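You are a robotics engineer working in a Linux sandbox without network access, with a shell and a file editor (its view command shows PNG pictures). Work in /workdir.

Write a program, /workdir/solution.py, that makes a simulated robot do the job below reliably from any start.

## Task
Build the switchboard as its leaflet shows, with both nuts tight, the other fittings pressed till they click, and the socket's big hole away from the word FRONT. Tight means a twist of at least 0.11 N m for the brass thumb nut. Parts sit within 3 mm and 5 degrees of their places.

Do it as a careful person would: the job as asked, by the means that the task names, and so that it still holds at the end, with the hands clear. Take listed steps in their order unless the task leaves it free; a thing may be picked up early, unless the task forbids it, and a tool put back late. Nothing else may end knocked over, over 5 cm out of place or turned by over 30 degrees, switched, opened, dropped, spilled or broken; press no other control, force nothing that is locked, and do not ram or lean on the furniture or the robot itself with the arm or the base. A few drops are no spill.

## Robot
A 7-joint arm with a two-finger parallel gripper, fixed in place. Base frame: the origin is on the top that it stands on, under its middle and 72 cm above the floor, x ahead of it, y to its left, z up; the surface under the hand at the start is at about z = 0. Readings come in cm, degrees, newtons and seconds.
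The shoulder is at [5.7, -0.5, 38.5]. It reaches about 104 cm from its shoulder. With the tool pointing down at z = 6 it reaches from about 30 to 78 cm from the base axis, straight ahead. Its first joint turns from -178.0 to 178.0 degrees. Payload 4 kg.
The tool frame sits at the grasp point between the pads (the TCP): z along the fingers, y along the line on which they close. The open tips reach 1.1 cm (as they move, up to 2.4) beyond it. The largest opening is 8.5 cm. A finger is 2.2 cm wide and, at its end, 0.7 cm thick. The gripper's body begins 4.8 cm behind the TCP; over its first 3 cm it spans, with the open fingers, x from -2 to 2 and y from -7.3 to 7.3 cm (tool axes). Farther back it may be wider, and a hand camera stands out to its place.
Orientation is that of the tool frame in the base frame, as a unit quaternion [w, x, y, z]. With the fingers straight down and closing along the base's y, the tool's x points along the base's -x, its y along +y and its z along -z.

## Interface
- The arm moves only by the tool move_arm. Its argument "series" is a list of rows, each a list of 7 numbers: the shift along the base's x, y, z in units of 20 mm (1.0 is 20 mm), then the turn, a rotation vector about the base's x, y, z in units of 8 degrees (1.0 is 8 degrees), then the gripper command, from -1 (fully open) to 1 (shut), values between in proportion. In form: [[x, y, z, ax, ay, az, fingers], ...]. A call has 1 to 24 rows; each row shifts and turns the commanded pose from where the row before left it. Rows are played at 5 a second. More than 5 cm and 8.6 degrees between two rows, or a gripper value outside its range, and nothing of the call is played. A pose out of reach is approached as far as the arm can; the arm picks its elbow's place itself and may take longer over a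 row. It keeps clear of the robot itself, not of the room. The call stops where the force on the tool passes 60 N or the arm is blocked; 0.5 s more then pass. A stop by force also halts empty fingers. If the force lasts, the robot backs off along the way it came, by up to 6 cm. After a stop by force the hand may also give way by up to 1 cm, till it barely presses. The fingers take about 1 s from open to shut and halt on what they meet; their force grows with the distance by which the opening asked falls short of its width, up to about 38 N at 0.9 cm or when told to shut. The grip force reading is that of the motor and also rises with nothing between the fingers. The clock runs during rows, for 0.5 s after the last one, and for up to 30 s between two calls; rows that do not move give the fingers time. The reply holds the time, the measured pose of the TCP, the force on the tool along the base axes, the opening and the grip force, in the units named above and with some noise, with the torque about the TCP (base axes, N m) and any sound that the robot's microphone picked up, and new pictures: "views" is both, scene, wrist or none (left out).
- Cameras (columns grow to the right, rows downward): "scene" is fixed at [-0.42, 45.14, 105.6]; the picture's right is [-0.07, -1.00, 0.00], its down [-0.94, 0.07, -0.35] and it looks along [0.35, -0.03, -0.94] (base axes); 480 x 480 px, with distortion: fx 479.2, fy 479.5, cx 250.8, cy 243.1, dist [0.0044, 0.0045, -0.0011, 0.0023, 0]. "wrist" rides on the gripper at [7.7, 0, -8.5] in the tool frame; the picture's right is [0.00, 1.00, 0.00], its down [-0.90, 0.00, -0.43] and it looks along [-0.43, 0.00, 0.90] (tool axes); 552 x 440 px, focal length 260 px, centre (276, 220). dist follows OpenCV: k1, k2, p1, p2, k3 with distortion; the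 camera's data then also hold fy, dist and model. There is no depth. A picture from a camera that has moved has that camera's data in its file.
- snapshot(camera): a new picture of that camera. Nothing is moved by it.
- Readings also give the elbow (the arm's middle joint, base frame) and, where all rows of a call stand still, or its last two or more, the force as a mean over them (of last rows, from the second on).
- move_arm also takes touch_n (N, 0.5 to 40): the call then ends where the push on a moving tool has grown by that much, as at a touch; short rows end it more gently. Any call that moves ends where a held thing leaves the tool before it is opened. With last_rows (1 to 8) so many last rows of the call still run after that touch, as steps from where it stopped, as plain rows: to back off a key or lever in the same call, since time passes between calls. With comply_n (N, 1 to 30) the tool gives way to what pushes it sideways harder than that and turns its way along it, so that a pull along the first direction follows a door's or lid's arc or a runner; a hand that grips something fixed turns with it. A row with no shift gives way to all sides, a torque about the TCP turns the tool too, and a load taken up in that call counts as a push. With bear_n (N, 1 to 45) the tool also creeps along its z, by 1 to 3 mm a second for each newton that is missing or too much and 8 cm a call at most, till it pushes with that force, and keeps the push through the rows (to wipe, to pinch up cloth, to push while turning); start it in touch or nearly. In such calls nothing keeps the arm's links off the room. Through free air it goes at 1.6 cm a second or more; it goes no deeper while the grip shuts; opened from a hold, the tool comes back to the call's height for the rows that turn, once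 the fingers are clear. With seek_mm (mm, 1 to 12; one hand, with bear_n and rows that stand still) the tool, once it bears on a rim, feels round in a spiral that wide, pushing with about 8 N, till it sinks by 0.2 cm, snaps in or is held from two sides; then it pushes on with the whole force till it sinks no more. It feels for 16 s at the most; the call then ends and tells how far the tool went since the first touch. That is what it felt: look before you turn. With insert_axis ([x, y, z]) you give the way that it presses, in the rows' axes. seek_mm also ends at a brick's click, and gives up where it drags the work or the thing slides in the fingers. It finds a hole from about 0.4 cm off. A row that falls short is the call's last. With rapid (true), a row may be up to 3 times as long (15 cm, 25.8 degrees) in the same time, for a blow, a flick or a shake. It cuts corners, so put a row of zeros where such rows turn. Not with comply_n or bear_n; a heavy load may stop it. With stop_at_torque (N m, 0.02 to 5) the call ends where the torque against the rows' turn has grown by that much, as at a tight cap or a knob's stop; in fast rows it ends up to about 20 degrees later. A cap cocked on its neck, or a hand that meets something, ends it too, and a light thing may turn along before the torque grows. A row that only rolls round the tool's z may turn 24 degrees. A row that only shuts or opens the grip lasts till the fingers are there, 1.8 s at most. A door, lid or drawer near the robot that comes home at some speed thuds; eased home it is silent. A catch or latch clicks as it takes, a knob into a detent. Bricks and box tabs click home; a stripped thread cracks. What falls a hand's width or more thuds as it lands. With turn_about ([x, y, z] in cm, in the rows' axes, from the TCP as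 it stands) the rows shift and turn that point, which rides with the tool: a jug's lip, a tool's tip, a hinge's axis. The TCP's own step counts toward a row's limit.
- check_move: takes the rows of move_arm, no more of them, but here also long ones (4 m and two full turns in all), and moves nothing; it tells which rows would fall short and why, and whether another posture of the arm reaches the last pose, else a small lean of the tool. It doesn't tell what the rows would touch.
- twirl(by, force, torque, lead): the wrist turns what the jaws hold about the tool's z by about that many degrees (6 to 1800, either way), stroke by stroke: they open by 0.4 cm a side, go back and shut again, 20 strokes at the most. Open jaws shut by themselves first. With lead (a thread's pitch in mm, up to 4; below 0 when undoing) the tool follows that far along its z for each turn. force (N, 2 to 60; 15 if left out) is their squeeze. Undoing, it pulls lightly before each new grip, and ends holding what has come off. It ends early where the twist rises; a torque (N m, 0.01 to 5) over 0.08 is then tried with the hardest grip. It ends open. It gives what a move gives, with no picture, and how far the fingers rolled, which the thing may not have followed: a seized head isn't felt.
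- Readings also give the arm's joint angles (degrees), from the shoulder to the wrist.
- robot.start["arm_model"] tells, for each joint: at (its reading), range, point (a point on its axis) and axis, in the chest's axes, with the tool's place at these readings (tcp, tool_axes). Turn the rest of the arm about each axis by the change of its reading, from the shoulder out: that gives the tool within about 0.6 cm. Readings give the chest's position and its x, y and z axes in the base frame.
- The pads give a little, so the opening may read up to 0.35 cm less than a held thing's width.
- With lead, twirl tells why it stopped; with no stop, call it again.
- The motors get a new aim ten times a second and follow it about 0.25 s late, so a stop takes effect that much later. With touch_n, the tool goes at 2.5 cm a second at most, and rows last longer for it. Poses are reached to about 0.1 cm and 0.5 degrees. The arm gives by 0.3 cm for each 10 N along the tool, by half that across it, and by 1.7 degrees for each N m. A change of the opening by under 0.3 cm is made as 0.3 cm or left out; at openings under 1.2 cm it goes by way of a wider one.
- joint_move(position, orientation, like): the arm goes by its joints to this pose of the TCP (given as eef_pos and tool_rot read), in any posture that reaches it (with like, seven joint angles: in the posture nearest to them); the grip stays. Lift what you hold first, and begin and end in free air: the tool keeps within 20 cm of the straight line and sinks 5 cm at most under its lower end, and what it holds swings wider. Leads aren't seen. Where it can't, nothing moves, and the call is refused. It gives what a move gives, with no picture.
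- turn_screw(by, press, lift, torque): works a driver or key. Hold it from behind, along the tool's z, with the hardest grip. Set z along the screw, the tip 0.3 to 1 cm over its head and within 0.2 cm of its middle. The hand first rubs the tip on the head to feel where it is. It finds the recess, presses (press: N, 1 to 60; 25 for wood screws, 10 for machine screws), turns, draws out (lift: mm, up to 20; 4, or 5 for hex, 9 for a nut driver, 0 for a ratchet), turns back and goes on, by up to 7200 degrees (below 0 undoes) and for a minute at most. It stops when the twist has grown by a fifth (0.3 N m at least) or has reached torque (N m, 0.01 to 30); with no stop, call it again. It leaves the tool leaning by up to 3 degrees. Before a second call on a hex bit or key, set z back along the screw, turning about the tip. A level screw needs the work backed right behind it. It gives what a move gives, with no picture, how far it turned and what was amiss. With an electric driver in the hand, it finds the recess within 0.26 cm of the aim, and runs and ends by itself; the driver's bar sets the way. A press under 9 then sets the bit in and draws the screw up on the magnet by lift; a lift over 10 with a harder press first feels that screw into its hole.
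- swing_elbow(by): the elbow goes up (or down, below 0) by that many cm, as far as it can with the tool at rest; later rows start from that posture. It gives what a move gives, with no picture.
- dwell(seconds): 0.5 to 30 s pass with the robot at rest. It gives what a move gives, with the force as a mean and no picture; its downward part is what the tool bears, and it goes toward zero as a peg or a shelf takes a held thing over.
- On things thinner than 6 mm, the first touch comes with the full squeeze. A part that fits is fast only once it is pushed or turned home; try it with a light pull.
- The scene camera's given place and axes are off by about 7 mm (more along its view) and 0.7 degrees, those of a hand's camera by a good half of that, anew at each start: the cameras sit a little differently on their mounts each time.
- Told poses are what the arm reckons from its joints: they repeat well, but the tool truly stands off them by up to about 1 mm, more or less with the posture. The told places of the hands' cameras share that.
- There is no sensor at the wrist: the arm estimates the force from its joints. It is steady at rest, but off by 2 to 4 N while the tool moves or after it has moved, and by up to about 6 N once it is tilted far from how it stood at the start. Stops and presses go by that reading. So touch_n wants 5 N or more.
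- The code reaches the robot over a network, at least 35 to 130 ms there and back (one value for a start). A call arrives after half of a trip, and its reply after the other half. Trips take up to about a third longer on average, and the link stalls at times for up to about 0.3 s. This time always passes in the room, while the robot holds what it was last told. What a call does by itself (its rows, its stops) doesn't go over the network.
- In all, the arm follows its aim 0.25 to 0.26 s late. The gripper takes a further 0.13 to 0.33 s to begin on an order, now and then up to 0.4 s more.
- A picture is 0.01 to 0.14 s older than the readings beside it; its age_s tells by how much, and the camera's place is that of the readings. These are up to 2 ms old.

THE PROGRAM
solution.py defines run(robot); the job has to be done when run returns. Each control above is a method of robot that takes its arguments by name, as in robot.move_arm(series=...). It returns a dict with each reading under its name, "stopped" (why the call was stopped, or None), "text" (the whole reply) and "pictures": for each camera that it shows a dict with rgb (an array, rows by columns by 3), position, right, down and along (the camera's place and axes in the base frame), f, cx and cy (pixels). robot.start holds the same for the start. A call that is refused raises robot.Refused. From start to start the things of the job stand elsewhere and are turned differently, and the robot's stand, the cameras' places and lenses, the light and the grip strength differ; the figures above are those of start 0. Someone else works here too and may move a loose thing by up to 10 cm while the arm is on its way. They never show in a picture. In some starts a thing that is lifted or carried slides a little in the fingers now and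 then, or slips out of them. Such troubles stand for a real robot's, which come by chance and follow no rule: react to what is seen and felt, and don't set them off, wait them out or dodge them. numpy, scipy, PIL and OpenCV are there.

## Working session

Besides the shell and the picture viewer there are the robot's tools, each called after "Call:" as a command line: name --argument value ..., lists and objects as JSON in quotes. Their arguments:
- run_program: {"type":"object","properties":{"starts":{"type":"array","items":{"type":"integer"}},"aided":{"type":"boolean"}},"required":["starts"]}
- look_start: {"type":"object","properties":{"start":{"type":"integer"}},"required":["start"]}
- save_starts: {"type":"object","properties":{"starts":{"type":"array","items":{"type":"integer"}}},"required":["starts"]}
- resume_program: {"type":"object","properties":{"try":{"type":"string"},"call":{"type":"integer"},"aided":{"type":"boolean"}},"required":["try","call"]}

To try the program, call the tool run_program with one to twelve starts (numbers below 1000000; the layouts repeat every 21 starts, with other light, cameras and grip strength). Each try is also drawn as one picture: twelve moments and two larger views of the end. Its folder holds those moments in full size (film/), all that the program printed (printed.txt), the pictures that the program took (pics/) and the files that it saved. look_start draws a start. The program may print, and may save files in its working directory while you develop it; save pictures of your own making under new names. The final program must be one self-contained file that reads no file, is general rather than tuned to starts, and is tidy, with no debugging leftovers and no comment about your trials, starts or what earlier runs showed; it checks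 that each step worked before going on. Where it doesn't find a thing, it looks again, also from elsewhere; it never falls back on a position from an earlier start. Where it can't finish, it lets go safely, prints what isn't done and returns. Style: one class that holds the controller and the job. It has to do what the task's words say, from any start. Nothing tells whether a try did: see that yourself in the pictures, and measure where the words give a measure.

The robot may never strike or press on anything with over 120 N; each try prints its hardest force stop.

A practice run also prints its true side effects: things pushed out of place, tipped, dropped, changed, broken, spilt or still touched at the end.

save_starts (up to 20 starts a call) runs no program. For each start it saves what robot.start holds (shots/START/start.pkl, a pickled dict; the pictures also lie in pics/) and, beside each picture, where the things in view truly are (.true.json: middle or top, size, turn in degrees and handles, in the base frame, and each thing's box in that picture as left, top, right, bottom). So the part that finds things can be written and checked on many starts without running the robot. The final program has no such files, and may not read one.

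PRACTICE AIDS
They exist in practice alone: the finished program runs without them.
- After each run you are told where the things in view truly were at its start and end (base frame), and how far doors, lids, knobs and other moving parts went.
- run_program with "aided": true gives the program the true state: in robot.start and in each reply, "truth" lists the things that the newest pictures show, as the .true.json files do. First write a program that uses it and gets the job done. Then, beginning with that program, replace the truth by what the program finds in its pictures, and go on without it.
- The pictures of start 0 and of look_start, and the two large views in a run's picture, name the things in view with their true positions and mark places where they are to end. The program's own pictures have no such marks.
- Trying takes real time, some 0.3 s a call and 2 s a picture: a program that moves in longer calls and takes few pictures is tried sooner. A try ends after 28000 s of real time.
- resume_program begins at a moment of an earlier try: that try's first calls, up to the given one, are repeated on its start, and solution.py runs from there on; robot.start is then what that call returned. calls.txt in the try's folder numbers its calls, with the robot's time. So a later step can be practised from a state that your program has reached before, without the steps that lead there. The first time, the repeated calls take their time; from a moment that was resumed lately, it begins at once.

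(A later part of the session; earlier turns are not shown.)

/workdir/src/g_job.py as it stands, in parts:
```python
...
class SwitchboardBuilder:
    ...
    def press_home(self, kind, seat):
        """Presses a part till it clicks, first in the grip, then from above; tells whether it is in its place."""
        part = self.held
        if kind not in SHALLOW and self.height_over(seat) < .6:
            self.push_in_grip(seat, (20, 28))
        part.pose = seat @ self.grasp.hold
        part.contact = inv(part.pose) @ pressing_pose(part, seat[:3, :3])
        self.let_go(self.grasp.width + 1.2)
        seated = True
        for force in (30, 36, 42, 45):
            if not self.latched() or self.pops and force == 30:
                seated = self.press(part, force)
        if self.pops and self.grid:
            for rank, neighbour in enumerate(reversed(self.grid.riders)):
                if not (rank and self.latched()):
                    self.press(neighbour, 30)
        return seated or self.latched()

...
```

```bash
cd /workdir && cat src/d_vision.py
```

```text
# ---------------------------------------------------------------------------------------------
# Colours. A pixel is described by log green, log red/green and log green/blue, each less the
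# table's value. Every row is one look of a material: its share, mean and spread.

LOOKS = np.array([
    (WOOD, .65, -.05, 0, 0, .2, .025, .075), (WOOD, .22, -.45, .04, .1, .25, .035, .09),
    (WOOD, .04, -1.1, .12, .15, .4, .07, .16), (WOOD, .09, .15, -.03, -.15, .15, .03, .08),
    (WHITE, .6, .33, -.21, -.57, .24, .03, .07), (WHITE, .27, -.1, -.17, -.48, .27, .04, .08),
    (WHITE, .13, -.42, -.11, -.36, .35, .05, .11),
    (DARK, .55, -.76, -.21, -.6, .27, .04, .08), (DARK, .45, -1.4, -.06, -.3, .45, .1, .22),
    (GREY, .75, 0, -.23, -.62, .2, .03, .07), (GREY, .25, -.7, -.15, -.47, .44, .05, .11),
    (ORANGE, .65, -.1, .35, .56, .25, .06, .27), (ORANGE, .35, -.8, .55, .88, .3, .11, .28),
    (RED, .45, -1.7, 1.15, -.13, .4, .25, .2), (RED, .55, -.9, .6, -.25, .4, .25, .25),
    (BRASS, .45, -.2, .06, .72, .22, .04, .18), (BRASS, .3, -.8, .23, .88, .4, .1, .3),
    (BRASS, .17, .16, .01, .5, .2, .035, .15), (BRASS, .08, .6, -.15, 0, .15, .08, .3),
    (BRASS, .06, .72, -.22, -.55, .12, .04, .12),
    (BROWN, .75, -.42, .04, -.29, .23, .055, .11), (BROWN, .25, -1.3, .2, -.05, .42, .09, .22),
])
TONE_LOW, TONE_STEP, TONE_COUNT = np.array([-2.6, -.45, -1.]), np.array([.1, .02, .04]), np.array([38, 80, 60])


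def colour_tables():
    """For each tone: the evidence for each colour against the background, and the chance that it is not the table."""
    tones = (TONE_LOW + TONE_STEP * np.indices(TONE_COUNT).reshape(3, -1).T).astype(np.float32)
    density = np.full((ANY, len(tones)), .003, np.float32)
    for colour, share, *look in LOOKS:
        mean, spread = np.array(look[:3]), np.array(look[3:])
        density[int(colour)] += share * np.exp(-.5 * (((tones - mean) / spread) ** 2).sum(1)) / spread.prod() / 15.7
    other = .25 * density[1:].mean(0)
    background = .75 * density[WOOD] + other
    foreign = other / background
    evidence = np.clip(np.log(density / background), -2, 2) / 2
    evidence[WOOD] = -.6 * foreign
    return np.vstack([evidence, 0 * foreign]).astype(np.float32), foreign.astype(np.float32)


EVIDENCE, FOREIGN = colour_tables()


def table_tone(tones, guess=None):
    """The tone of the table's wood among a picture's pixels."""
    tones = tones[::4, ::4].reshape(-1, 3)
    if guess is None:
        warm = tones[(tones[:, 2] > .45) & (tones[:, 1] > .08) & (tones[:, 0] > 4)]
        guess = np.median(warm if len(warm) else tones, 0)
    for _ in range(3):
        near = tones[(np.abs(tones - guess) < (.6, .05, .15)).all(1)]
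        if len(near) > 600:
            guess = np.array([np.percentile(near[:, 0], 60), *np.median(near[:, 1:], 0)])
    return guess


def tones_of(rgb):
    red, green, blue = cv2.split(np.log(cv2.GaussianBlur(rgb.astype(np.float32), (0, 0), .6) + 6))
    return cv2.merge([green, red - green, green - blue])


# ---------------------------------------------------------------------------------------------
# Pictures


def develop(shot, tool, opening, lens, wood):
    """Prepares a picture of the hand's camera for measuring."""
    left, _, right = np.linalg.svd(np.array([shot['right'], shot['down'], shot['along']]).T)
    rgb = np.asarray(shot['rgb'])
    tones = tones_of(rgb)
    wood = table_tone(tones, wood)
    steps = np.clip(np.rint((tones - (wood + TONE_LOW).astype(np.float32)) / TONE_STEP.astype(np.float32)),
                    0, TONE_COUNT - 1).astype(np.int32)
    picture = SimpleNamespace(
        shot=shot, rgb=rgb, wood=wood, tool=tool, opening=opening, told=pose(left @ right, shot['position']),
        focal=shot['f'], centre=np.array([shot['cx'], shot['cy']]) - .5,
        tone=(steps[..., 0] * TONE_COUNT[1] + steps[..., 1]) * TONE_COUNT[2] + steps[..., 2])
    mount(picture, lens)
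    return picture


def mount(picture, lens):
    """Corrects the camera's told place by its measured offset, and masks the fingers."""
    picture.camera = picture.told @ lens
    picture.inverse = inv(picture.camera)
    hand = np.zeros(picture.tone.shape, np.uint8)
    for (half, outline), side in product(finger_pieces(picture.opening), (-1, 1)):
        corners = apply(picture.tool, [(x, side * y, z) for x in (-half, half) for y, z in outline])
        cv2.fillConvexPoly(hand, cv2.convexHull(subpixels(project(picture, corners))), 1, shift=4)
    hand[-16:] = 1
    picture.clear = cv2.dilate(hand, np.ones((5, 5), np.uint8)) == 0


def project(picture, points):
    local = apply(picture.inverse, points)
    return local[..., :2] / np.maximum(local[..., 2:], .5) * picture.focal + picture.centre


def scale_at(picture, point):
    """Pixels per cm at a point."""
    return picture.focal / max(apply(picture.inverse, point)[2], .5)


def sample(image, pixels, outside=0., method=cv2.INTER_LINEAR):
    """An image's values at an array of pixels with two leading axes."""
    return cv2.remap(image, pixels.astype(np.float32), None, method, borderValue=outside)


def in_view(picture, points, margin=0):
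    pixels = np.rint(project(picture, points)).astype(int)
    size = np.array(picture.clear.shape[::-1])
    within = ((pixels >= margin) & (pixels < size - margin)).all(-1) & (apply(picture.inverse, points)[..., 2] > 3)
    pixels = np.clip(pixels, 0, size - 1)
    return within & picture.clear[pixels[..., 1], pixels[..., 0]]


def subpixels(pixels):
    return np.rint(np.clip(pixels, -3e4, 3e4) * 16).astype(np.int32)


def paint(image, picture, thing, origin=(0, 0), zoom=1.):
    """Draws a thing's colour numbers into an image whose corner lies at a pixel of the picture."""
    shape = thing.shape
    eye = (picture.camera[:3, 3] - thing.pose[:3, 3]) @ thing.pose[:3, :3]
    depth = np.maximum(shape.low[:, 2] - eye[2], eye[2] - shape.high[:, 2])[shape.face_owner]
    pixels = subpixels((project(picture, apply(thing.pose, shape.corners)) - origin + .5) * zoom - .5)
    facing = ((eye - shape.corners[shape.face_start[:-1]]) * shape.normals).sum(1) > 0
    order = np.lexsort((shape.normals[:, 2], -depth))
    for face in order[facing[order]]:
        cv2.fillConvexPoly(image, pixels[shape.face_start[face]:shape.face_start[face + 1]],
                           int(shape.colours[shape.face_owner[face]]), shift=4)
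    return image


def window(picture, things, margin, zoom):
    """A magnified window on some things: its corner in the picture and, for each of its pixels, the picture's pixel."""
    pixels = project(picture, np.vstack([apply(thing.pose, thing.shape.corners) for thing in things]))
    low = np.clip(pixels.min(0) - margin, -60, 600)
    size = np.ceil((np.clip(pixels.max(0) + margin, low + 2, 620) - low) * zoom).astype(int)
    return low, np.dstack(np.meshgrid(*[(np.arange(n) + .5) / zoom - .5 for n in size])) + low


def unexplained(picture, things, margin=2):
    """The pixels that show neither the fingers nor one of these things."""
    image = np.zeros(picture.clear.shape, np.uint8)
    for thing in things:
        if (apply(picture.inverse @ thing.pose, thing.shape.corners)[:, 2] > 2).all():
            paint(image, picture, thing)
    return picture.clear & (cv2.dilate(image, np.ones((2 * margin + 1,) * 2, np.uint8)) == 0)


def new_thing(kind, frame):
    return SimpleNamespace(kind=kind, shape=SHAPES[kind], pose=frame, agreement=0., trust=0., riders=[])


def move_thing(thing, motion):
    for member in [thing, *thing.riders]:
        member.pose = motion @ member.pose


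def middle_of(thing):
    return apply(thing.pose, thing.shape.middle)


# ---------------------------------------------------------------------------------------------
# Matching a part's colours to pictures


def match(pictures, masks, guesses, radius):
    """Slides each guessed thing over the table, up to a radius, to where its colours fit the pictures best.

    All guesses lie at about one place. They come back best first.
    """
    centre = middle_of(guesses[0])
    span = np.linspace(-radius, radius, 2 * int(radius / .24) + 1)
    offsets = np.array([(x, y, 0) for x in span for y in span if np.hypot(x, y) < 1.1 * radius])
    totals = np.zeros((len(guesses), len(offsets)), np.float32)
    for picture, mask in zip(pictures, masks):
        scale = scale_at(picture, centre)
        zoom = 5 / scale
        low, lookup = window(picture, guesses[::len(guesses) // 12 + 1], .8 * scale, zoom)
        images = np.array([paint(np.zeros(lookup.shape[:2], np.uint8), picture, guess, low, zoom) for guess in guesses])
        near = np.array([cv2.dilate(image, np.ones((5, 5), np.uint8)) > 0 for image in images])
        slides = project(picture, centre + offsets) - project(picture, centre)
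        for colour in range(ANY):
            chosen = (images == colour) & near
            used = chosen.any(0)
            if used.any():
                patches = sample(EVIDENCE[colour][picture.tone] * mask, lookup[used] + slides[:, None])
                totals += chosen[:, used].astype(np.float32) @ patches.T
    for guess, total in zip(guesses, totals):
        guess.pose, guess.score = shifted(guess.pose, offsets[total.argmax()]), total.max()
    return sorted(guesses, key=lambda guess: -guess.score)


def appraise(pictures, masks, thing):
    """Rates how well a thing's colours fit the pictures.

    score: the evidence in square cm; quality: its mean over the thing; sight: the share of the
    thing in view; crowding: the share of its surroundings that is neither table nor explained.
    """
    score = area = whole = rim_score = rim_area = 0
    for picture, mask in zip(pictures, masks):
        scale = scale_at(picture, middle_of(thing))
        low, lookup = window(picture, [thing], .6 * scale, 12 / scale)
        image = paint(np.zeros(lookup.shape[:2], np.uint8), picture, thing, low, 12 / scale)
        tone = sample(picture.tone.astype(np.float32), lookup, method=cv2.INTER_NEAREST).astype(int)
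        shown = sample(mask.astype(np.uint8), lookup, method=cv2.INTER_NEAREST) > 0
        rim = (cv2.dilate(image, np.ones((11, 11), np.uint8)) > 0) & (image == 0) & shown
        own = (image > 0) & (image != ANY)
        score += EVIDENCE[image[own & shown], tone[own & shown]].sum()
        area += (own & shown).sum()
        whole += own.sum()
        rim_score += FOREIGN[tone[rim]].sum()
        rim_area += rim.sum()
    thing.score, thing.quality = (score - .6 * rim_score) / 144 / len(pictures), score / (area + 1)
    thing.sight, thing.crowding = area / (whole + 1), rim_score / (rim_area + 1)
    thing.trust = min(thing.quality, .6) + thing.agreement - thing.crowding - 2 * max(0, .6 - thing.sight)
    return thing


def brightness(picture, points):
    """The log brightness at some points; NaN at those out of view."""
    values = sample(picture.rgb, project(picture, points)[None])[0, :, 1]
    return np.where(in_view(picture, points), np.log(values + 6.), np.nan)


# ---------------------------------------------------------------------------------------------
# Fitting a part's edges to pictures


def hidden(points, eye, thing, skip=None):
    """Which points a thing's boxes hide from an eye; each point's own box may be skipped."""
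    frame, shape = inv(thing.pose), thing.shape
    start = apply(frame, points)[:, None]
    ray = apply(frame, eye) - start + 1e-9
    margin = np.where(shape.boxy, .015, .08 * (shape.high - shape.low)[:, 0])[:, None] * [1, 1, 0] + [0, 0, .015]
    near, far = (shape.low + margin - start) / ray, (shape.high - margin - start) / ray
    enter, leave = np.minimum(near, far).max(2), np.maximum(near, far).min(2)
    hit = (leave > np.maximum(enter, 0)) & (enter < 1) & (shape.high[:, 2] > shape.low[:, 2])
    if skip is not None:
        hit[np.arange(len(points)), skip] = False
    return hit.any(1)


def find_edges(picture, thing, others, reach):
    """Looks up to some pixels across each visible piece of a thing's edges for the edge in the picture.

    Returns the pieces' middles in the thing's frame, the pixels found, the directions across and weights.
    """
    shape, eye = thing.shape, picture.camera[:3, 3]
    middle = (shape.start + shape.end) / 2
    ray = apply(inv(thing.pose), eye) - middle
    first, second = (ray * shape.first).sum(1) > 0, (ray * shape.second).sum(1) > 0
    points = apply(thing.pose, middle)
    use = np.where(shape.smooth, first != second, first | second) & in_view(picture, points, 5)
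    use[use] = ~hidden(points[use], eye, thing, shape.owner[use])
    for other in others:
        if other is not thing and use.any():
            use[use] = ~hidden(points[use], eye, other)
    start, end = (project(picture, apply(thing.pose, ends[use])) for ends in (shape.start, shape.end))
    if not len(start):
        return np.zeros((0, 3)), start, start, np.zeros(0)
    along = end - start
    length = norm(along, axis=1) + 1e-9
    across = along[:, ::-1] * [-1, 1] / length[:, None]
    steps = np.arange(-reach - 1, reach + 1.01, .5)
    pixels = (start[:, None, None] + np.linspace(.1, .9, 5)[:, None, None] * along[:, None, None]
              + steps[:, None] * across[:, None, None]).reshape(-1, len(steps), 2)
    profile = sample(picture.rgb, pixels, method=cv2.INTER_CUBIC).reshape(len(start), 5, -1, 3).mean(1)
    profile = profile @ np.array([[.3, .5, .2], [1.2, -1.2, 0], [0, 1.2, -1.2]]).T * 120 / np.exp(picture.wood[0])
    slope = norm(profile[:, 2:] - profile[:, :-2], axis=2)
    steps = steps[2:-2]
    peak = (slope[:, 1:-1] >= slope[:, :-2]) & (slope[:, 1:-1] > slope[:, 2:])
    centre = project(picture, points[use])
    inner = project(picture, apply(thing.pose, (shape.low + shape.high)[shape.owner[use]] / 2)) - centre
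    inward = np.sign((inner * across).sum(1))[:, None]
    beside = np.rint(centre[:, None] + (steps + 1.5 * inward)[..., None] * across[:, None]).astype(int)
    beside = np.clip(beside, 0, np.array(picture.tone.shape[::-1]) - 1)
    own = EVIDENCE[shape.colours[shape.owner[use]][:, None], picture.tone[beside[..., 1], beside[..., 0]]]
    appeal = peak * np.sqrt(slope[:, 1:-1]) * np.exp(-(steps / reach) ** 2) * (1.6 + own)
    rows, best = np.arange(len(start)), appeal.argmax(1)
    before, top, after = (slope[rows, best + k] for k in range(3))
    offset = steps[best] + np.clip(.25 * (before - after) / np.minimum(before - 2 * top + after, -1e-6), -.5, .5)
    weight = np.clip((top - 3) / 15, 0, 1) * (appeal.max(1) > 0) * np.minimum(length / 6, 1)
    return middle[use], centre + offset[:, None] * across, across, weight


def fit_edges(pictures, things, spread, others=(), axes=np.eye(3), reaches=(4, 3, 2, 2), lens=None):
    """Moves things, each with its riders, till their edges lie on those of the pictures.

    spread: how far they are expected to be off, as shifts and turns along some axes. Given a lens,
    the camera's offset is fitted along with them, and returned.
    """
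    count = 6 * len(things)
    stiffness = 1 / np.r_[np.tile(spread, len(things)), [1e-6] * 6 if lens is None else [.7] * 3 + [1.] * 3] ** 2
    moved = np.zeros(count + 6)
    members = [(index, member) for index, thing in enumerate(things) for member in [thing, *thing.riders]]
    scenery = [*others, *[member for _, member in members]]
    for reach in reaches:
        found = [(picture, index, member, find_edges(picture, member, scenery, reach))
                 for picture in pictures for index, member in members]
        for _ in range(3):
            hessian, gradient = np.diag(stiffness), stiffness * moved
            agreeing, total = np.zeros((2, len(things)))
            for picture, index, member, (local, pixels, across, weight) in found:
                points = apply(member.pose, local)
                seen = apply(picture.inverse, points)
                miss = ((project(picture, points) - pixels) * across).sum(1)
                slope = np.c_[across, -(across * seen[:, :2]).sum(1) / seen[:, 2]] * picture.focal / seen[:, 2:]
                push = slope @ picture.camera[:3, :3].T
                jacobian = np.zeros((len(miss), count + 6))
                jacobian[:, 6 * index:6 * index + 6] = np.c_[
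                    push @ axes, np.radians(np.cross(points - middle_of(things[index]), push)) @ axes]
                jacobian[:, count:] = -np.c_[slope, np.radians(np.cross(seen, slope))]
                belief = weight / (1 + (miss / max(.5, reach / 4)) ** 2)
                hessian += jacobian.T @ (jacobian * belief[:, None])
                gradient += jacobian.T @ (belief * miss)
                agreeing[index] += (weight * (np.abs(miss) < 1)).sum()
                total[index] += np.minimum(1, weight + .3).sum()
            step = -np.linalg.solve(hessian, gradient)
            moved += step
            for index, thing in enumerate(things):
                pivot = pose(axes, middle_of(thing))
                move_thing(thing, pivot @ nudge(step[6 * index:6 * index + 6]) @ inv(pivot))
                thing.agreement = agreeing[index] / (total[index] + 1)
            if lens is not None:
                lens = lens @ nudge(step[count:])
                for picture in pictures:
                    picture.camera = picture.told @ lens
                    picture.inverse = inv(picture.camera)
    return lens
```

```bash
cd /workdir && cat src/e_search.py src/f_plan.py
```

```text
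# ---------------------------------------------------------------------------------------------
# Searching the table

ON_TABLE = (1., 1., .02, .1, .1, 10.)
LIKELY, SURE = .6, .9
UPRIGHT = (0, 0, 0)
ON_SIDE = (0, 87, 0)


def plan_view(pictures, layers, centre, radius, height, cell, method=cv2.INTER_LINEAR):
    """Samples each picture's layer on a level square grid; NaN where the picture doesn't show it."""
    span = np.arange(-radius, radius + cell / 2, cell, dtype=np.float32)
    points = np.dstack([*np.meshgrid(span + centre[0], span + centre[1]), np.full((len(span),) * 2, height)])
    return points, np.array([sample(layer.astype(np.float32), project(picture, points), np.nan, method)
                             for picture, layer in zip(pictures, layers)])


def mean_known(values):
    known = ~np.isnan(values)
    return np.where(known, values, 0).sum(0) / np.maximum(known.sum(0), 1)


def best_views(pictures, masks, point, count=3):
    """The pictures, with their masks, that show a point from nearest."""
    near = [(scale_at(picture, point) * in_view(picture, point + 2.5 * np.array([X, -X, Y, -Y, 0 * Z])).mean() ** 2
             * -(point - picture.camera[:3, 3])[2] / norm(point - picture.camera[:3, 3]) ** 2, index)
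            for index, picture in enumerate(pictures)]
    near = sorted(near, reverse=True)
    chosen = [index for worth, index in near[:count] if worth > .25 * near[0][0]]
    return [pictures[index] for index in chosen], [masks[index] for index in chosen]


def find_long(kind, pictures, others, centre, radius, lift=0.):
    """Finds the base, the grid or the cover lying level at some height."""
    shape, cell = SHAPES[kind], .5
    colour = {'base': WHITE, 'grid': GREY, 'cover': BROWN}[kind]
    solids = np.flatnonzero(shape.colours == colour)
    masks = [unexplained(picture, others) for picture in pictures]
    layers = [np.where(mask, EVIDENCE[colour][picture.tone], np.nan) for picture, mask in zip(pictures, masks)]
    points, views = plan_view(pictures, layers, centre, radius + 16, lift + shape.high[solids, 2].max(), cell)
    evidence = mean_known(views).astype(np.float32)
    span = np.arange(-32, 32.1, 1 / 3) * cell
    local = np.dstack(np.meshgrid(span, span)).reshape(-1, 2)
    own = inside(local, shape.low[solids, :2] - 1e-3, shape.high[solids, :2] + 1e-3)
    around = inside(local, shape.low[solids, :2] - 1.5, shape.high[solids, :2] + 1.5) & ~own
    pattern = (own / own.sum() - around / around.sum()).reshape(len(span), -1).astype(np.float32)
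    yaws = range(0, 180, 4)
    turned = [cv2.warpAffine(pattern, cv2.getRotationMatrix2D((96, 96), -yaw, 1), pattern.shape) for yaw in yaws]
    fits = np.array([cv2.matchTemplate(evidence, cv2.blur(image, (3, 3))[::3, ::3].copy(), cv2.TM_CCORR)
                     for image in turned])
    best, points, found = fits.max(0), points[32:-32, 32:-32], []
    while len(found) < 5 and best.max() > 0 and not any(thing.trust > SURE for thing in found):
        peak = np.unravel_index(best.argmax(), best.shape)
        best[norm(points - points[peak], axis=2) < 10] = 0
        yaw = yaws[fits[:, peak[0], peak[1]].argmax()]
        views = best_views(pictures, masks, points[peak], 4)
        if views[0]:
            thing = match(*views, [new_thing(kind, level(*points[peak][:2], lift, yaw + flip + change))
                                   for flip in (0, 180)[:1 + (kind == 'grid')] for change in (-3, -1.5, 0, 1.5, 3)], 1.2)[0]
            fit_edges(views[0], [thing], ON_TABLE, others)
            found.append(appraise(*views, thing))
    return max(found, key=lambda thing: thing.trust, default=None)


def find_spots(pictures, masks, centre, radius, lift=0.):
    """The middles of small patches that are not table in any picture and have table round them."""
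    cell = .3
    layers = [np.where(mask, FOREIGN[picture.tone], np.nan) for picture, mask in zip(pictures, masks)]
    points, views = plan_view(pictures, layers, centre, radius + 6, lift + .8, cell)
    least = np.fmin.reduce(views, 0)
    solid = np.nan_to_num(least + mean_known(views)).astype(np.float32) / 2
    distance = norm(np.indices((37, 37)) - 18, axis=0) * cell
    ring = ((distance > 4.2) & (distance < 5.4)).astype(np.float32)
    blob = cv2.GaussianBlur(solid, (0, 0), 2) + cv2.GaussianBlur(solid, (0, 0), 5)
    bare = cv2.filter2D(np.where(np.isnan(least), .5, 1 - least).astype(np.float32), -1, ring / ring.sum())
    peaks = (blob == cv2.dilate(blob, np.ones((11, 11), np.uint8))) & (blob > .5) & (bare > .5)
    return [point for point in points[peaks] if norm(point[:2] - centre[:2]) <= radius]


def poses_to_try(kind, tumbled):
    """The tilts in which a part can lie, each with the turns about the vertical that look different."""
    half, full = range(0, 180, 15), range(0, 360, 15)
    if kind in ROUND:
        return [(UPRIGHT, [0])] + [((90, 0, 0), full)] * tumbled + [((180, 0, 0), [0])] * (tumbled and kind == 'knob')
    if kind in NARROW:
        return [(ON_SIDE, full), (UPRIGHT, half)] + [((84, 0, 0), full), ((180, 0, 0), half)] * tumbled
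    upright = {'terminal': half, 'regulator': range(0, 90, 15), 'socket': full}[kind]
    side = 90 if kind == 'terminal' else 85
    return [(UPRIGHT, upright)] + [((side, 0, 0), full), ((0, side, 0), full), ((180, 0, 0), half)] * tumbled


def read_face(pictures, thing):
    """Tells an upright socket, and which way it faces, from the regulator by its three holes."""
    holes = np.array([(0, 1.1, FACE), (-.95, -.7, FACE), (.95, -.7, FACE)])
    face = np.array([(x, y, FACE) for x in np.linspace(-1.8, 1.8, 7) for y in np.linspace(-1.8, 1.8, 7)])
    turns = [thing.pose @ level(0, 0, 0, yaw) for yaw in (0, 90, 180, 270)]
    plain = [np.median(np.nan_to_num(brightness(picture, apply(thing.pose, face)), nan=5)) for picture in pictures]
    depth = [mean_known(np.array([tone - brightness(picture, apply(frame, holes))
                                  for picture, tone in zip(pictures, plain)])).min() for frame in turns]
    if max(depth) > .3:
        return new_thing('socket', turns[int(np.argmax(depth))])
    return new_thing('regulator', thing.pose)


def read_lens(pictures, thing):
    """Tells the indicator from a rocker by its red lens, if a picture shows its face."""
    if thing.kind not in family_of('rocker'):
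        return thing
    lens = apply(thing.pose, [(x, y, FACE + .12) for x in (-.45, 0, .45) for y in np.linspace(-1.2, 1.2, 9)])
    redness = []
    for picture in pictures:
        ray = picture.camera[:3, 3] - lens.mean(0)
        if ray @ thing.pose[:3, 2] > .45 * norm(ray) and in_view(picture, lens).mean() > .6:
            tones = sample(tones_of(picture.rgb), project(picture, lens[in_view(picture, lens)])[None])[0]
            redness.append(np.percentile(tones[:, 1], 85) - picture.wood[1])
    if redness:
        thing.kind = 'indicator' if max(redness) > .1 else 'rocker'
        thing.shape = SHAPES[thing.kind]
    return thing


def lettering(pictures, base, side):
    """How much darker the base's board is where the word FRONT would be on this side; NaN if out of sight."""
    strip = np.array([(x, side * y, 1.2) for x in np.linspace(-1.2, 1.2, 13) for y in (3.2, 3.45, 3.7)])
    darkness = []
    for picture in pictures:
        word, left, right = (brightness(picture, apply(base.pose, strip + X * x)).mean() for x in (0, -3, 3))
        if not hidden(apply(base.pose, strip + Z * .05), picture.camera[:3, 3], base).any():
            darkness.append(np.fmin(left, right) - word)
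    return np.fmax.reduce(darkness + [np.nan])


def stands_at(things, thing):
    """Whether one of some things stands where this one does."""
    return any(norm(middle_of(thing) - middle_of(other)) < 2 for other in things)


def merit(thing):
    return thing.score * (thing.agreement + 1)


def identify(pictures, masks, others, point, kinds, tumbled=False, lift=0.):
    """Tells which of some kinds of part lies at a point, and how; None if none does."""
    pictures, masks = best_views(pictures, masks, point)
    if not pictures:
        return None
    _, (tones,) = plan_view(pictures[:1], [np.where(masks[0], pictures[0].tone, 0)], point, 2.6, point[2], .2,
                            cv2.INTER_NEAREST)
    present = (EVIDENCE[:, np.nan_to_num(tones).astype(int)] > .4).sum((1, 2)) * .04 > .6
    guesses = [new_thing(kind, level(*point[:2], lift, yaw) @ resting(kind, tilt))
               for kind in kinds if present[SHAPES[kind].colours[int(kind in NARROW + WIDE)]]
               for tilt, yaws in poses_to_try(kind, tumbled) for yaw in yaws]
    if not guesses:
        return None
    guesses = match(pictures[:2], masks, guesses, 2.)
    if appraise(pictures, masks, guesses[0]).quality < .1 or guesses[0].crowding > .5:
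        return None
    finalists = []
    for guess in guesses[:16]:
        if len(finalists) < 5 and not any(guess.kind == other.kind and norm(guess.pose[:3, 2] - other.pose[:3, 2]) < .4
                                          for other in finalists):
            finalists.append(guess)
    for index, guess in enumerate(finalists):
        fit_edges(pictures, [guess], ON_TABLE, others, reaches=(3, 2, 2))
        if guess.kind in WIDE and guess.pose[2, 2] > .9:
            guess = finalists[index] = read_face(pictures, guess)
            fit_edges(pictures, [guess], ON_TABLE, others, reaches=(2,))
        appraise(pictures, masks, guess)
    return read_lens(pictures, max(finalists, key=merit))

# ---------------------------------------------------------------------------------------------
# The room for the hand. For each of some heights, a map tells over which cells of the table a
# camera has looked through to bare wood; above such a ray nothing stands.

CELL, MAP_CENTRE, MAP_RADIUS = .5, np.array([30., 5.]), 100
MAP_CELLS = np.dstack(np.meshgrid(*[np.arange(-MAP_RADIUS, MAP_RADIUS + CELL / 2, CELL)] * 2)) + MAP_CENTRE
HEIGHTS = np.array([0, 1, 2, 3, 4.5, 6, 8, 10, 12, 15, 18, 22, 27, 70])


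def blank_map():
    """What is taken for granted: near the robot, nothing is higher than a leaflet."""
    free = np.zeros((len(HEIGHTS) - 1, *MAP_CELLS.shape[:2]), np.uint8)
    free[-1] = norm(MAP_CELLS - SHOULDER[:2], axis=2) < 60
    return free


def cell_of(points):
    return (points[..., :2] - MAP_CENTRE + MAP_RADIUS) / CELL


def carve(free, picture, things):
    """Adds to the map what a picture shows; known things count as table, as they are avoided by their shapes."""
    bare = (cv2.blur(FOREIGN[picture.tone], (3, 3)) < .5) | ~unexplained(picture, things, 3)
    _, (view,) = plan_view([picture], [bare & picture.clear], MAP_CENTRE, MAP_RADIUS, 0, CELL)
    view = cv2.medianBlur((view > .5).astype(np.uint8), 3)
    _, labels, stats, _ = cv2.connectedComponentsWithStats(cv2.erode(view, np.ones((5, 5), np.uint8)))
    large = (stats[:, cv2.CC_STAT_AREA] > 120 / CELL ** 2)[labels] & (labels > 0)
    view &= cv2.dilate(large.astype(np.uint8), np.ones((9, 9), np.uint8))
    eye = picture.camera[:3, 3]
    for index in np.flatnonzero(HEIGHTS[:-1] < eye[2] - 5):
        scale = 1 - HEIGHTS[index] / eye[2]
        free[index:] |= cv2.warpAffine(view, np.c_[np.eye(2) * scale, cell_of(eye) * (1 - scale)], view.shape)


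def clear_over_leaflet(free, base):
    """The leaflet behind the base leans away from it, so that the room in front of it grows with the height."""
    x, y, _ = apply(inv(base), np.dstack([MAP_CELLS, np.zeros(free.shape[1:])])).transpose(2, 0, 1)
    leaflet = (np.abs(x) < 42) & (y > 12) & (y < 30) & (cv2.erode(free[-3], np.ones((13, 13), np.uint8)) == 0)
    for index, height in enumerate(HEIGHTS[:-1]):
        shift = base[:2, 1] * .5 * height / CELL
        free[index:] |= cv2.warpAffine(free[0], np.c_[np.eye(2), shift], leaflet.shape) & leaflet


def distances_of(free):
    """For each cell and height, the distance to the nearest cell that may rise above that height."""
    return np.dstack([cv2.distanceTransform(layer, cv2.DIST_L2, 5) * CELL - CELL / 2 for layer in free])


def room_at(points, distances, things):
    """The distance from each point to the nearest obstacle of the map or known thing."""
    cells = np.clip(np.rint(cell_of(points)).astype(int), 0, len(distances) - 1)
    above = np.maximum(points[..., 2:] - HEIGHTS[1:], 0).astype(np.float32)
    beside = distances[cells[..., 1], cells[..., 0]]
    room = np.sqrt((beside * beside + above * above).min(-1))
    for thing in things:
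        shape = thing.shape
        near = norm(points - middle_of(thing), axis=-1) < norm(shape.size) / 2 + 8
        local = apply(inv(thing.pose), points[near])
        boxes = zip(shape.low, shape.high) if thing.kind == 'base' else [(shape.low.min(0), shape.high.max(0))]
        for low, high in boxes:
            room[near] = np.minimum(room[near], norm(local - np.clip(local, low, high), axis=1))
    return room


def part_balls(part, hold):
    """Small balls, in the tool frame, on the outline of a part that is held."""
    shape = part.shape
    spans = [np.linspace(-size / 2, size / 2, 2 + int(size / 4)) for size in shape.size]
    points = apply(hold, np.array(list(product(*spans))) + shape.middle)
    return np.c_[points, np.full(len(points), .2)]


def stand_room(points):
    """The distance from each point to the plate of the robot's stand, less the margin that the robot keeps."""
    outside = np.maximum(STAND[0] - points, points - STAND[1])
    return norm(np.maximum(outside, 0), axis=-1) + np.minimum(outside.max(-1), 0) - 1.4


def clearance(tools, opening, distances, things, load=np.zeros((0, 4))):
    """For each pose, the least distance of the hand, its load and the forearm from anything but the table."""
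    balls = np.vstack([hand_balls(opening), load])
    wrist, elbow = forearm(tools)
    points = np.hstack([carried(tools, balls[:, :3]), *[(wrist + (elbow - wrist) * k)[:, None] for k in (.2, .4, .6)]])
    radii = np.r_[balls[:, 3], 4.7, 4.7, 4.7]
    return np.minimum(room_at(points, distances, things) - radii, 3 * (stand_room(points) - radii)).min(1)


def posture_cost(joints, path, distances):
    """The cost of what the arm's joints do along a path; 50 and more means that it twists up or touches something."""
    angles, places = postures(joints, path)
    elbows = np.array([places[:, 2] + (places[:, 4] - places[:, 2]) * k for k in (0, .25, .5)])
    room = np.minimum(room_at(elbows, distances, []), elbows[..., 2]).min(0) - 6
    low, high = np.minimum(JOINT_COMFORT[0], angles[0] - 4), np.maximum(JOINT_COMFORT[1], angles[0] + 4)
    excess = np.maximum(low - angles, angles - high)
    return (squeeze_cost(room - min(room[0] - 1, 0), 3).max() + 60 * (excess > 0).any()
            + np.maximum(excess[:, [0, 2, 4, 5, 6]] + 12, 0).max())


def squeeze_cost(room, comfort=1.5):
    """The cost of coming this near to something; 50 and more means touching it."""
    return 6 * np.maximum(comfort - room, 0) + np.maximum(-room, 0) * 60 + 50 * (room < 0)


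# ---------------------------------------------------------------------------------------------
# The leaflet, and the ways to take each part

LEAFLET = [('terminal', 0), ('grid', 0), ('nut', -STUD_X), ('nut', STUD_X),
           ('rocker', -4 * SLOT), ('rocker', -3 * SLOT), ('rocker', -2 * SLOT), ('regulator', -.5 * SLOT),
           ('indicator', SLOT), ('socket', 2.5 * SLOT), ('charger', 4 * SLOT), ('cover', 0), ('knob', -.5 * SLOT)]


def handling(seat, mouth, hover, floor, spins, grips, lean=16, presser=0.):
    """How a part is fitted.

    seat, mouth, hover: the heights of its underside when home, when it meets the rim of its place and
    when it is lined up; floor: how far over its underside the finger tips have to stay; spins: the turns
    that leave it the same; grips: (closing axis, point between the pads, width), the first being the one
    it is fitted with; lean: how far the hand may then lean; presser: the opening that presses it home.
    """
    return SimpleNamespace(**locals())


def module_handling(slots, spins, presser=0.):
    grips = [(Y, (.35, 0, 3.), 4.5), (X, (0, 0, 3.), slots * (SLOT - .05))] + [(Z, (0, 0, 1.85), 3.7)] * (presser == 0)
    return handling(GRID_TOP - BODY, GRID_TOP, 9.5, 2.45, spins, grips, presser=presser)


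ONE_WAY, TWO_WAYS, ANY_WAY = (0,), (0, 180), tuple(range(0, 360, 30))
HANDLING = {
    'terminal': handling(FLOOR, FLOOR + .7, 8.2, .7, TWO_WAYS,
                         [(X, (0, 0, 1.25), 5.4), (Y, (0, 0, 1.), 2.2), (Z, (0, 0, .75), 1.5)], lean=8),
    'grid': handling(RIM, STUD_TOP, 8.6, .08, ONE_WAY, [(X, (SLOT, 0, .68), SLOT + .24), (Y, (0, 0, .68), 5.5)]),
    'nut': handling(STUD_TOP - .55, STUD_TOP, 8.5, .12, ANY_WAY, [(Y, (0, 0, .75), 2.08)]),
    **{kind: module_handling(1, TWO_WAYS) for kind in NARROW},
    'regulator': module_handling(2, TWO_WAYS, presser=2.),
    'socket': module_handling(2, ONE_WAY),
    'cover': handling(GRID_TOP, FACE_TOP, 9.8, .2, TWO_WAYS,
                      [(Y, (-2.2, 0, 1.), 5.8), (Y, (0, 2.62, 1.), .56), (Y, (0, -2.62, 1.), .56)],
                      lean=8, presser=4.75),
    'knob': handling(FACE_TOP, 8.9, 10., .4, ANY_WAY, [(Y, (0, 0, 1.15), 2.8)]),
}
PITCHES = (0, 8, -8, 16, -16, 24, -24, 33, -33, 42, -42, 50, -50, 58, -58, 66, -66)
STAND_OFF = 7.


def rests_of(kind):
    """The tilts in which a part may be set down, with the quarter turns that they lack to upright."""
    side = 87 if kind in NARROW + WIDE else 90
    lying = [((side, 0, 0), 1), ((-side, 0, 0), 1), ((0, side, 0), 1), ((0, -side, 0), 1), ((180, 0, 0), 2)]
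    return [(UPRIGHT, 0)] + lying * (kind not in LONG)


def opening_for(width, skew=0):
    return min(OPEN, width + 1.6 + abs(skew) / 15)


def grasp_pose(point, closing, width, pitch, floor):
    """The tool's pose with a point between its pads and no corner of the finger tips under a floor."""
    down = closing * closing[2] - Z
    along = turn(closing * pitch) @ down / norm(down)
    across = np.cross(closing, along)
    rise, sine, cosine = max(point[2] - floor, .05), abs(across[2]), abs(along[2])
    inset = min(1.1, .5 * rise / (sine + 1e-9))
    depth = min(.8, (rise - inset * sine) / cosine)
    tips = point + along * depth + across * np.sign(across[2]) * (1.1 - inset)
    return pose(np.c_[across, closing, along], tips - along * tip_reach(width))


def grasps_of(part):
    """The ways to take a part as it lies.

    hold is its pose in the tool frame once gripped; final tells whether it can be fitted so.
    """
    way, grasps = HANDLING[part.kind], []
    skews = (0,) if part.kind in ROUND + LONG else (0, 12, -12)
    for spin, (index, (axis, anchor, width)), sign in product(way.spins, enumerate(way.grips), (1, -1)):
        frame = part.pose @ level(0, 0, 0, spin)
        point, closing = apply(frame, anchor), frame[:3, :3] @ axis * sign
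        if abs(closing[2]) > .45 or (part.kind in (*ROUND, 'cover') and sign < 0):
            continue
        lowest = max(apply(frame, part.shape.corners)[:, 2].min(), 0)
        for pitch in PITCHES:
            final = index == 0 and frame[2, 2] > .9 and abs(pitch) <= way.lean
            if final:
                tool = frame @ grasp_pose(np.array(anchor), axis * sign, width, pitch, way.floor)
            else:
                tool = grasp_pose(point, closing, width, pitch, lowest + .12)
            hold = inv(tool) @ frame
            for skew in skews[:1 if final else 3]:
                skewed = level(*point, skew) @ level(*-point) @ tool if skew else tool
                grasps.append(SimpleNamespace(tool=skewed, hold=hold, width=width, final=final, pitch=pitch, skew=skew,
                                              opening=opening_for(width, skew)))
    return grasps


def pressing_pose(part, axes):
    """The tool's pose, with these axes, in which the lower edge of the finger tips rests on the middle of a part."""
    top = apply(part.pose, Z * (FACE if part.kind == 'regulator' else part.shape.size[2]))
    rise = axes[2, 0]
    offset = np.clip(rise / .14, -1, 1) * .9
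    tips = top + axes[:, 0] * offset + Z * (1.1 - abs(offset)) * abs(rise)
    return pose(axes, tips - axes[:, 2] * tip_reach(HANDLING[part.kind].presser))


def backed_off(tool, distance=STAND_OFF):
    return shifted(tool, -distance * tool[:3, 2])


def rest_costs(kind, holds, opening):
    """For each hold and each tilt of rests_of, the cost of setting a part down so."""
    costs = []
    for tilt, quarters in rests_of(kind):
        tools = resting(kind, tilt) @ inv(holds)
        lean = np.degrees(np.arccos(np.clip(-tools[:, 2, 2], -1, 1)))
        possible = (np.abs(tools[:, 2, 1]) < .2) & (lean < 73) & (table_room(tools, opening) > .6)
        costs.append(np.where(possible, 100 * (1 + quarters) + lean ** 2 / 250, np.inf))
    return np.array(costs).T
```

```bash
cd /workdir && sed -i 's/for force in (30, 36, 42, 45):/for force in (30, 36, 40, 40):/' src/g_job.py && ls runs | tail -15 && cat tv.sh && cat runs/029_start98/printed.txt | head -40; ./tv.sh 029_start98 "=== ('indicator" 70 200
```

```text
028_start8
028_start82
028_start83
029_start100
029_start101
029_start102
029_start103
029_start75
029_start89
029_start91
029_start93
029_start95
029_start96
029_start97
029_start98
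#!/bin/bash
# tv.sh RUN_START [from-regex] [n]
grep -v "^    " runs/$1/trace.txt | sed "s/stopped in row \([0-9]*\): the force on the tool changed[^|]*/T\1/; s/  */ /g" | sed -n "/${2:-.}/,\$p" | head -${3:-400} | cut -c1-${4:-190}
Setback: the rocker slipped out of the fingers.
Setback: 42 is not a number from 0.5 to 40.
Setback: the indicator is not in sight.
Setback: the indicator is not in sight.
Setback: the indicator is not in sight.
Setback: the indicator is not in sight.
Stopped, as the indicator could not be fitted. Not fitted: indicator, socket, charger, cover, knob.
t 1346.6 calls 484
===== ('indicator', 2.35) t=898.6
#275 t899 plan_grasp() -> grasp[ 10. 36. 3. 11. 12. -43.] fin0 p-16 sk0 w4.5 c125 
#277 t904 travel() -> True P[35.51 10.04 9.26][ 11. 12. -41.] q[ 26 46 26 122 -47 40 5] 
#277 t904 recognise() -> indicator[32.49 11.99 1.09] y-33.1 up0.05 ag0.83 tr1.42 
#277 t904 plan_grasp() -> grasp[ 10. 36. 3. 11. 12. -44.] fin0 p-16 sk0 w4.5 c122 
 #280 move_ {'touch_n': 10} z2.51 F[-0.6, 1.1, 0.7] w6.08 
#282 t912 take() -> True w4.52 [-3.01 0. 2.46] rot[54.17 -0. -0. ]
#282 t912 plan_set_down(2.35) -> P[13.09 30.14 3.64][ -27. 66. -158.] 
 #285 swing q[ 18 21 11 106 -5 54 -37]
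#285 t920 unwind() -> True q[ 18 21 11 106 -5 54 -37]
#288 t929 travel() -> True P[13.09 30.14 6.14][ -27. 66. -158.] q[ 110 84 22 72 4 92 -155] c161 max[122 98 54 123 53 105 135] end[ 122 98 53 67 -23 96 -132] room-1@34/35 elbow[-16. 35. 33.]
 #289 move_ {'touch_n': 7} z3.83 F[-0.1, -0.1, 1.4] w4.52 T7
#291 t934 plan_grasp() -> grasp[ 81. 34. 5. -5. 6. -141.] fin1 p8 sk0 w4.5 c7 
#293 t939 travel() -> True P[12.98 30.34 11.71][ -5. 6. -142.] q[ 92 37 14 126 -8 24 -132] 
#293 t939 recognise() -> indicator[13.8 28.93 1.1 ] y121.5 up0.05 ag0.74 tr1.29 
#293 t939 plan_grasp() -> grasp[ 93. 45. 3. -16. 29. 29.] fin0 p-33 sk0 w4.5 c122 
#293 t939 plan_grasp() -> grasp[ 93. 45. 3. -16. 29. 29.] fin0 p-33 sk0 w4.5 c122 
#296 t947 travel() -> True P[10.82 33.78 8.55][-15. 29. 27.] q[ 76 60 -30 98 41 68 -8] 
#296 t947 recognise() -> indicator[13.85 28.91 1.1 ] y121.8 up0.05 ag0.91 tr1.47 
#296 t947 plan_grasp() -> grasp[ 93. 45. 3. -16. 29. 29.] fin0 p-33 sk0 w4.5 c117 
 #299 move_ {'touch_n': 10} z2.59 F[-1.0, 0.4, 0.1] w6.08 
#301 t954 take() -> True w4.48 [-2.28 0. 3.42] rot[46.35 -0. -0. ]
#301 t954 plan_set_down(2.35) -> P[ 7.34 34.51 3.85][ 49. 22. 114.] 
 #302 swing q[ 89 58 -7 102 26 54 6]
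#304 t962 travel() -> True P[ 7.34 34.51 6.35][ 49. 22. 114.] q[ 9 86 -53 117 27 24 96] 
 #305 move_ {'touch_n': 7} z3.86 F[0.7, 0.4, -1.0] w4.48 
#307 t967 plan_grasp() -> grasp[89. 35. 5. -0. 0. 71.] fin1 p0 sk0 w4.5 c4 
 #308 swing q[ 34 64 -10 117 -55 46 174]
#310 t976 travel() -> True P[ 6.33 34.88 11.65][-0. 0. 71.] q[102 37 18 126 -31 22 102] 
#310 t976 recognise() -> indicator[ 6.18 35.01 1.86] y-20.3 up1.00 ag0.92 tr1.51 
#310 t976 plan_grasp() -> grasp[89. 35. 5. 0. -0. 71.] fin1 p0 sk0 w4.5 c2 
 #313 move_ {'touch_n': 10} z4.72 F[-0.3, 0.7, -0.1] w6.08 
#315 t984 take() -> True w4.48 [0.42 0. 4.75] rot[ 0. -0. -0.]
#317 t988 travel() -> True P[26.29 36.39 14.25][ 0. 0. 30.] q[ 88 43 42 113 -43 42 71] 
#317 t988 measure_hold(pic) -> True [0.53 0.11 4.74] rot[-0.42 0.04 -0. ] indicator[26.35 36.87 11.42] y-88.8 up1.00 ag0.77 tr1.51
#317 t988 follow_assembly([1]) -> True base[26.28 39.05 3.7 ] y-89.4 up1.00 ag0.64 tr1.14 grid[26.25 39.08 6. ] y-89.0 up1.00 ag0.56 tr1.40
#319 t992 settle(P[26.19 36.22 11.49][-0. 0. 30.]) -> None err[ 0.18 -0.32 -0.32][-0.22 -0.29 -0.2 ]
 #320 move_ {'touch_n': 7} z10.98 F[-0.5, 1.0, 0.3] w4.48 T3
 #321 move_ {'seek_mm': 4} z10.21 F[-0.8, -0.1, 1.5] w4.48 the tool went since the first touch: [0.05, -0.25, -0.75] | stopped in row 3: it sank and bears again, or is held from two sides; the command
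#321 t998 insert() -> True left[ 0.21 -0.63 1.27]
 #325 move_ {'touch_n': 6} z10.19 F[-0.9, -0.2, 0.8] w0.0 
 #326 move_ {'touch_n': 30} z10.18 F[-1.2, 0.0, 2.3] w0.0 T11
#327 t1011 press(indicator[26.29 36.73 6.06] y-89.0 up1.00 ag0.77 tr1.51, 30) -> True 
 #329 move_ {'touch_n': 6} z10.21 F[-0.9, 1.0, -0.2] w0.0 
 #330 move_ {'touch_n': 36} z10.17 F[-1.3, -0.1, 2.5] w0.0 T12
#331 t1019 press(indicator[26.29 36.73 6.06] y-89.0 up1.00 ag0.77 tr1.51, 36) -> True 
 #333 move_ {'touch_n': 6} z10.2 F[-0.8, 0.4, 1.9] w0.0 
 #334 move_ {'touch_n': 25} z16.18 F[-0.9, 0.5, -0.3] w0.0 
#336 t1031 travel() -> True P[32.82 33.43 19.5 ][0. 0. 9.] q[ 87 39 54 107 -38 54 45] 
 #337 swing q[ 67 31 23 106 -16 46 24]
#339 t1035 travel() -> True P[20.63 40.32 19.5 ][ 0. 0. -10.] q[ 84 33 21 108 -16 42 5] 
#339 t1035 follow_assembly([2]) -> True base[26.22 38.84 3.7 ] y-89.3 up1.00 ag0.65 tr1.14 grid[26.24 38.86 6. ] y-88.9 up1.00 ag0.70 tr1.40
#339 t1035 take_stock([2], [30.58 43.54 0. ], 24) -> None 
#341 t1042 travel() -> True P[19.42 24.74 19.5 ][ 0. 0. -122.] q[ 82 20 26 134 -18 29 -101] 
#343 t1046 travel() -> True P[ 8.68 28.27 17.38][ -9. 18. -154.] q[ 100 32 8 120 7 46 -158] 
#343 t1046 follow_assembly([2]) -> True base[26.29 38.83 3.7 ] y-89.4 up1.00 ag0.66 tr1.14 grid[26.28 38.8 6. ] y-89.1 up1.00 ag0.74 tr1.40
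#343 t1046 take_stock([2], [17.06 21.3 0. ], 24) -> None 
#345 t1050 travel() -> True P[ 9.32 53.34 19.5 ][ 0. 0. -116.] q[ 83 43 -5 85 4 53 -120] 
#347 t1055 travel() -> True P[ 2.01 42.63 19.5 ][ 0. 0. -5.] q[ 70 39 -39 106 32 47 -35] 
#347 t1055 follow_assembly([2]) -> True base[26.35 38.93 3.7 ] y-89.4 up1.00 ag0.61 tr1.14 grid[26.29 38.87 6. ] y-89.2 up1.00 ag0.72 tr1.40
#347 t1055 take_stock([2], [ 9. 49.91 0. ], 24) -> None 
 #348 swing q[ 93 32 -3 107 2 41 -7]
#351 t1065 travel() -> True P[30.85 10.44 19.5 ][ 0. 0. -113.] q[ 61 22 49 137 -32 32 -76] 
#353 t1069 travel() -> True P[23.31 19.42 17.38][ -16. 12. -127.] q[ 104 36 52 132 -17 35 -101] 
#353 t1069 follow_assembly([2]) -> True base[26.28 38.83 3.7 ] y-89.4 up1.00 ag0.70 tr1.14 grid[26.29 38.77 6. ] y-89.2 up1.00 ag0.58 tr1.40
#353 t1069 take_stock([2], [28.16 9.21 0. ], 24) -> None 
 #354 swing q[ 78 28 15 131 17 35 -139]
#356 t1077 travel() -> True P[40.1 59.49 19.5 ][ 0. 0. -30.] q[ 54 65 -20 38 18 79 -37] 
#358 t1080 travel() -> True P[30.5 63.12 19.5 ][ 0. 0. -9.] q[ 62 64 -24 42 22 77 -18] 
#358 t1080 follow_assembly([2]) -> True base[26.3 38.9 3.7] y-89.3 up1.00 ag0.68 tr1.14 grid[26.32 38.9 6. ] y-88.9 up1.00 ag0.66 tr1.40
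```

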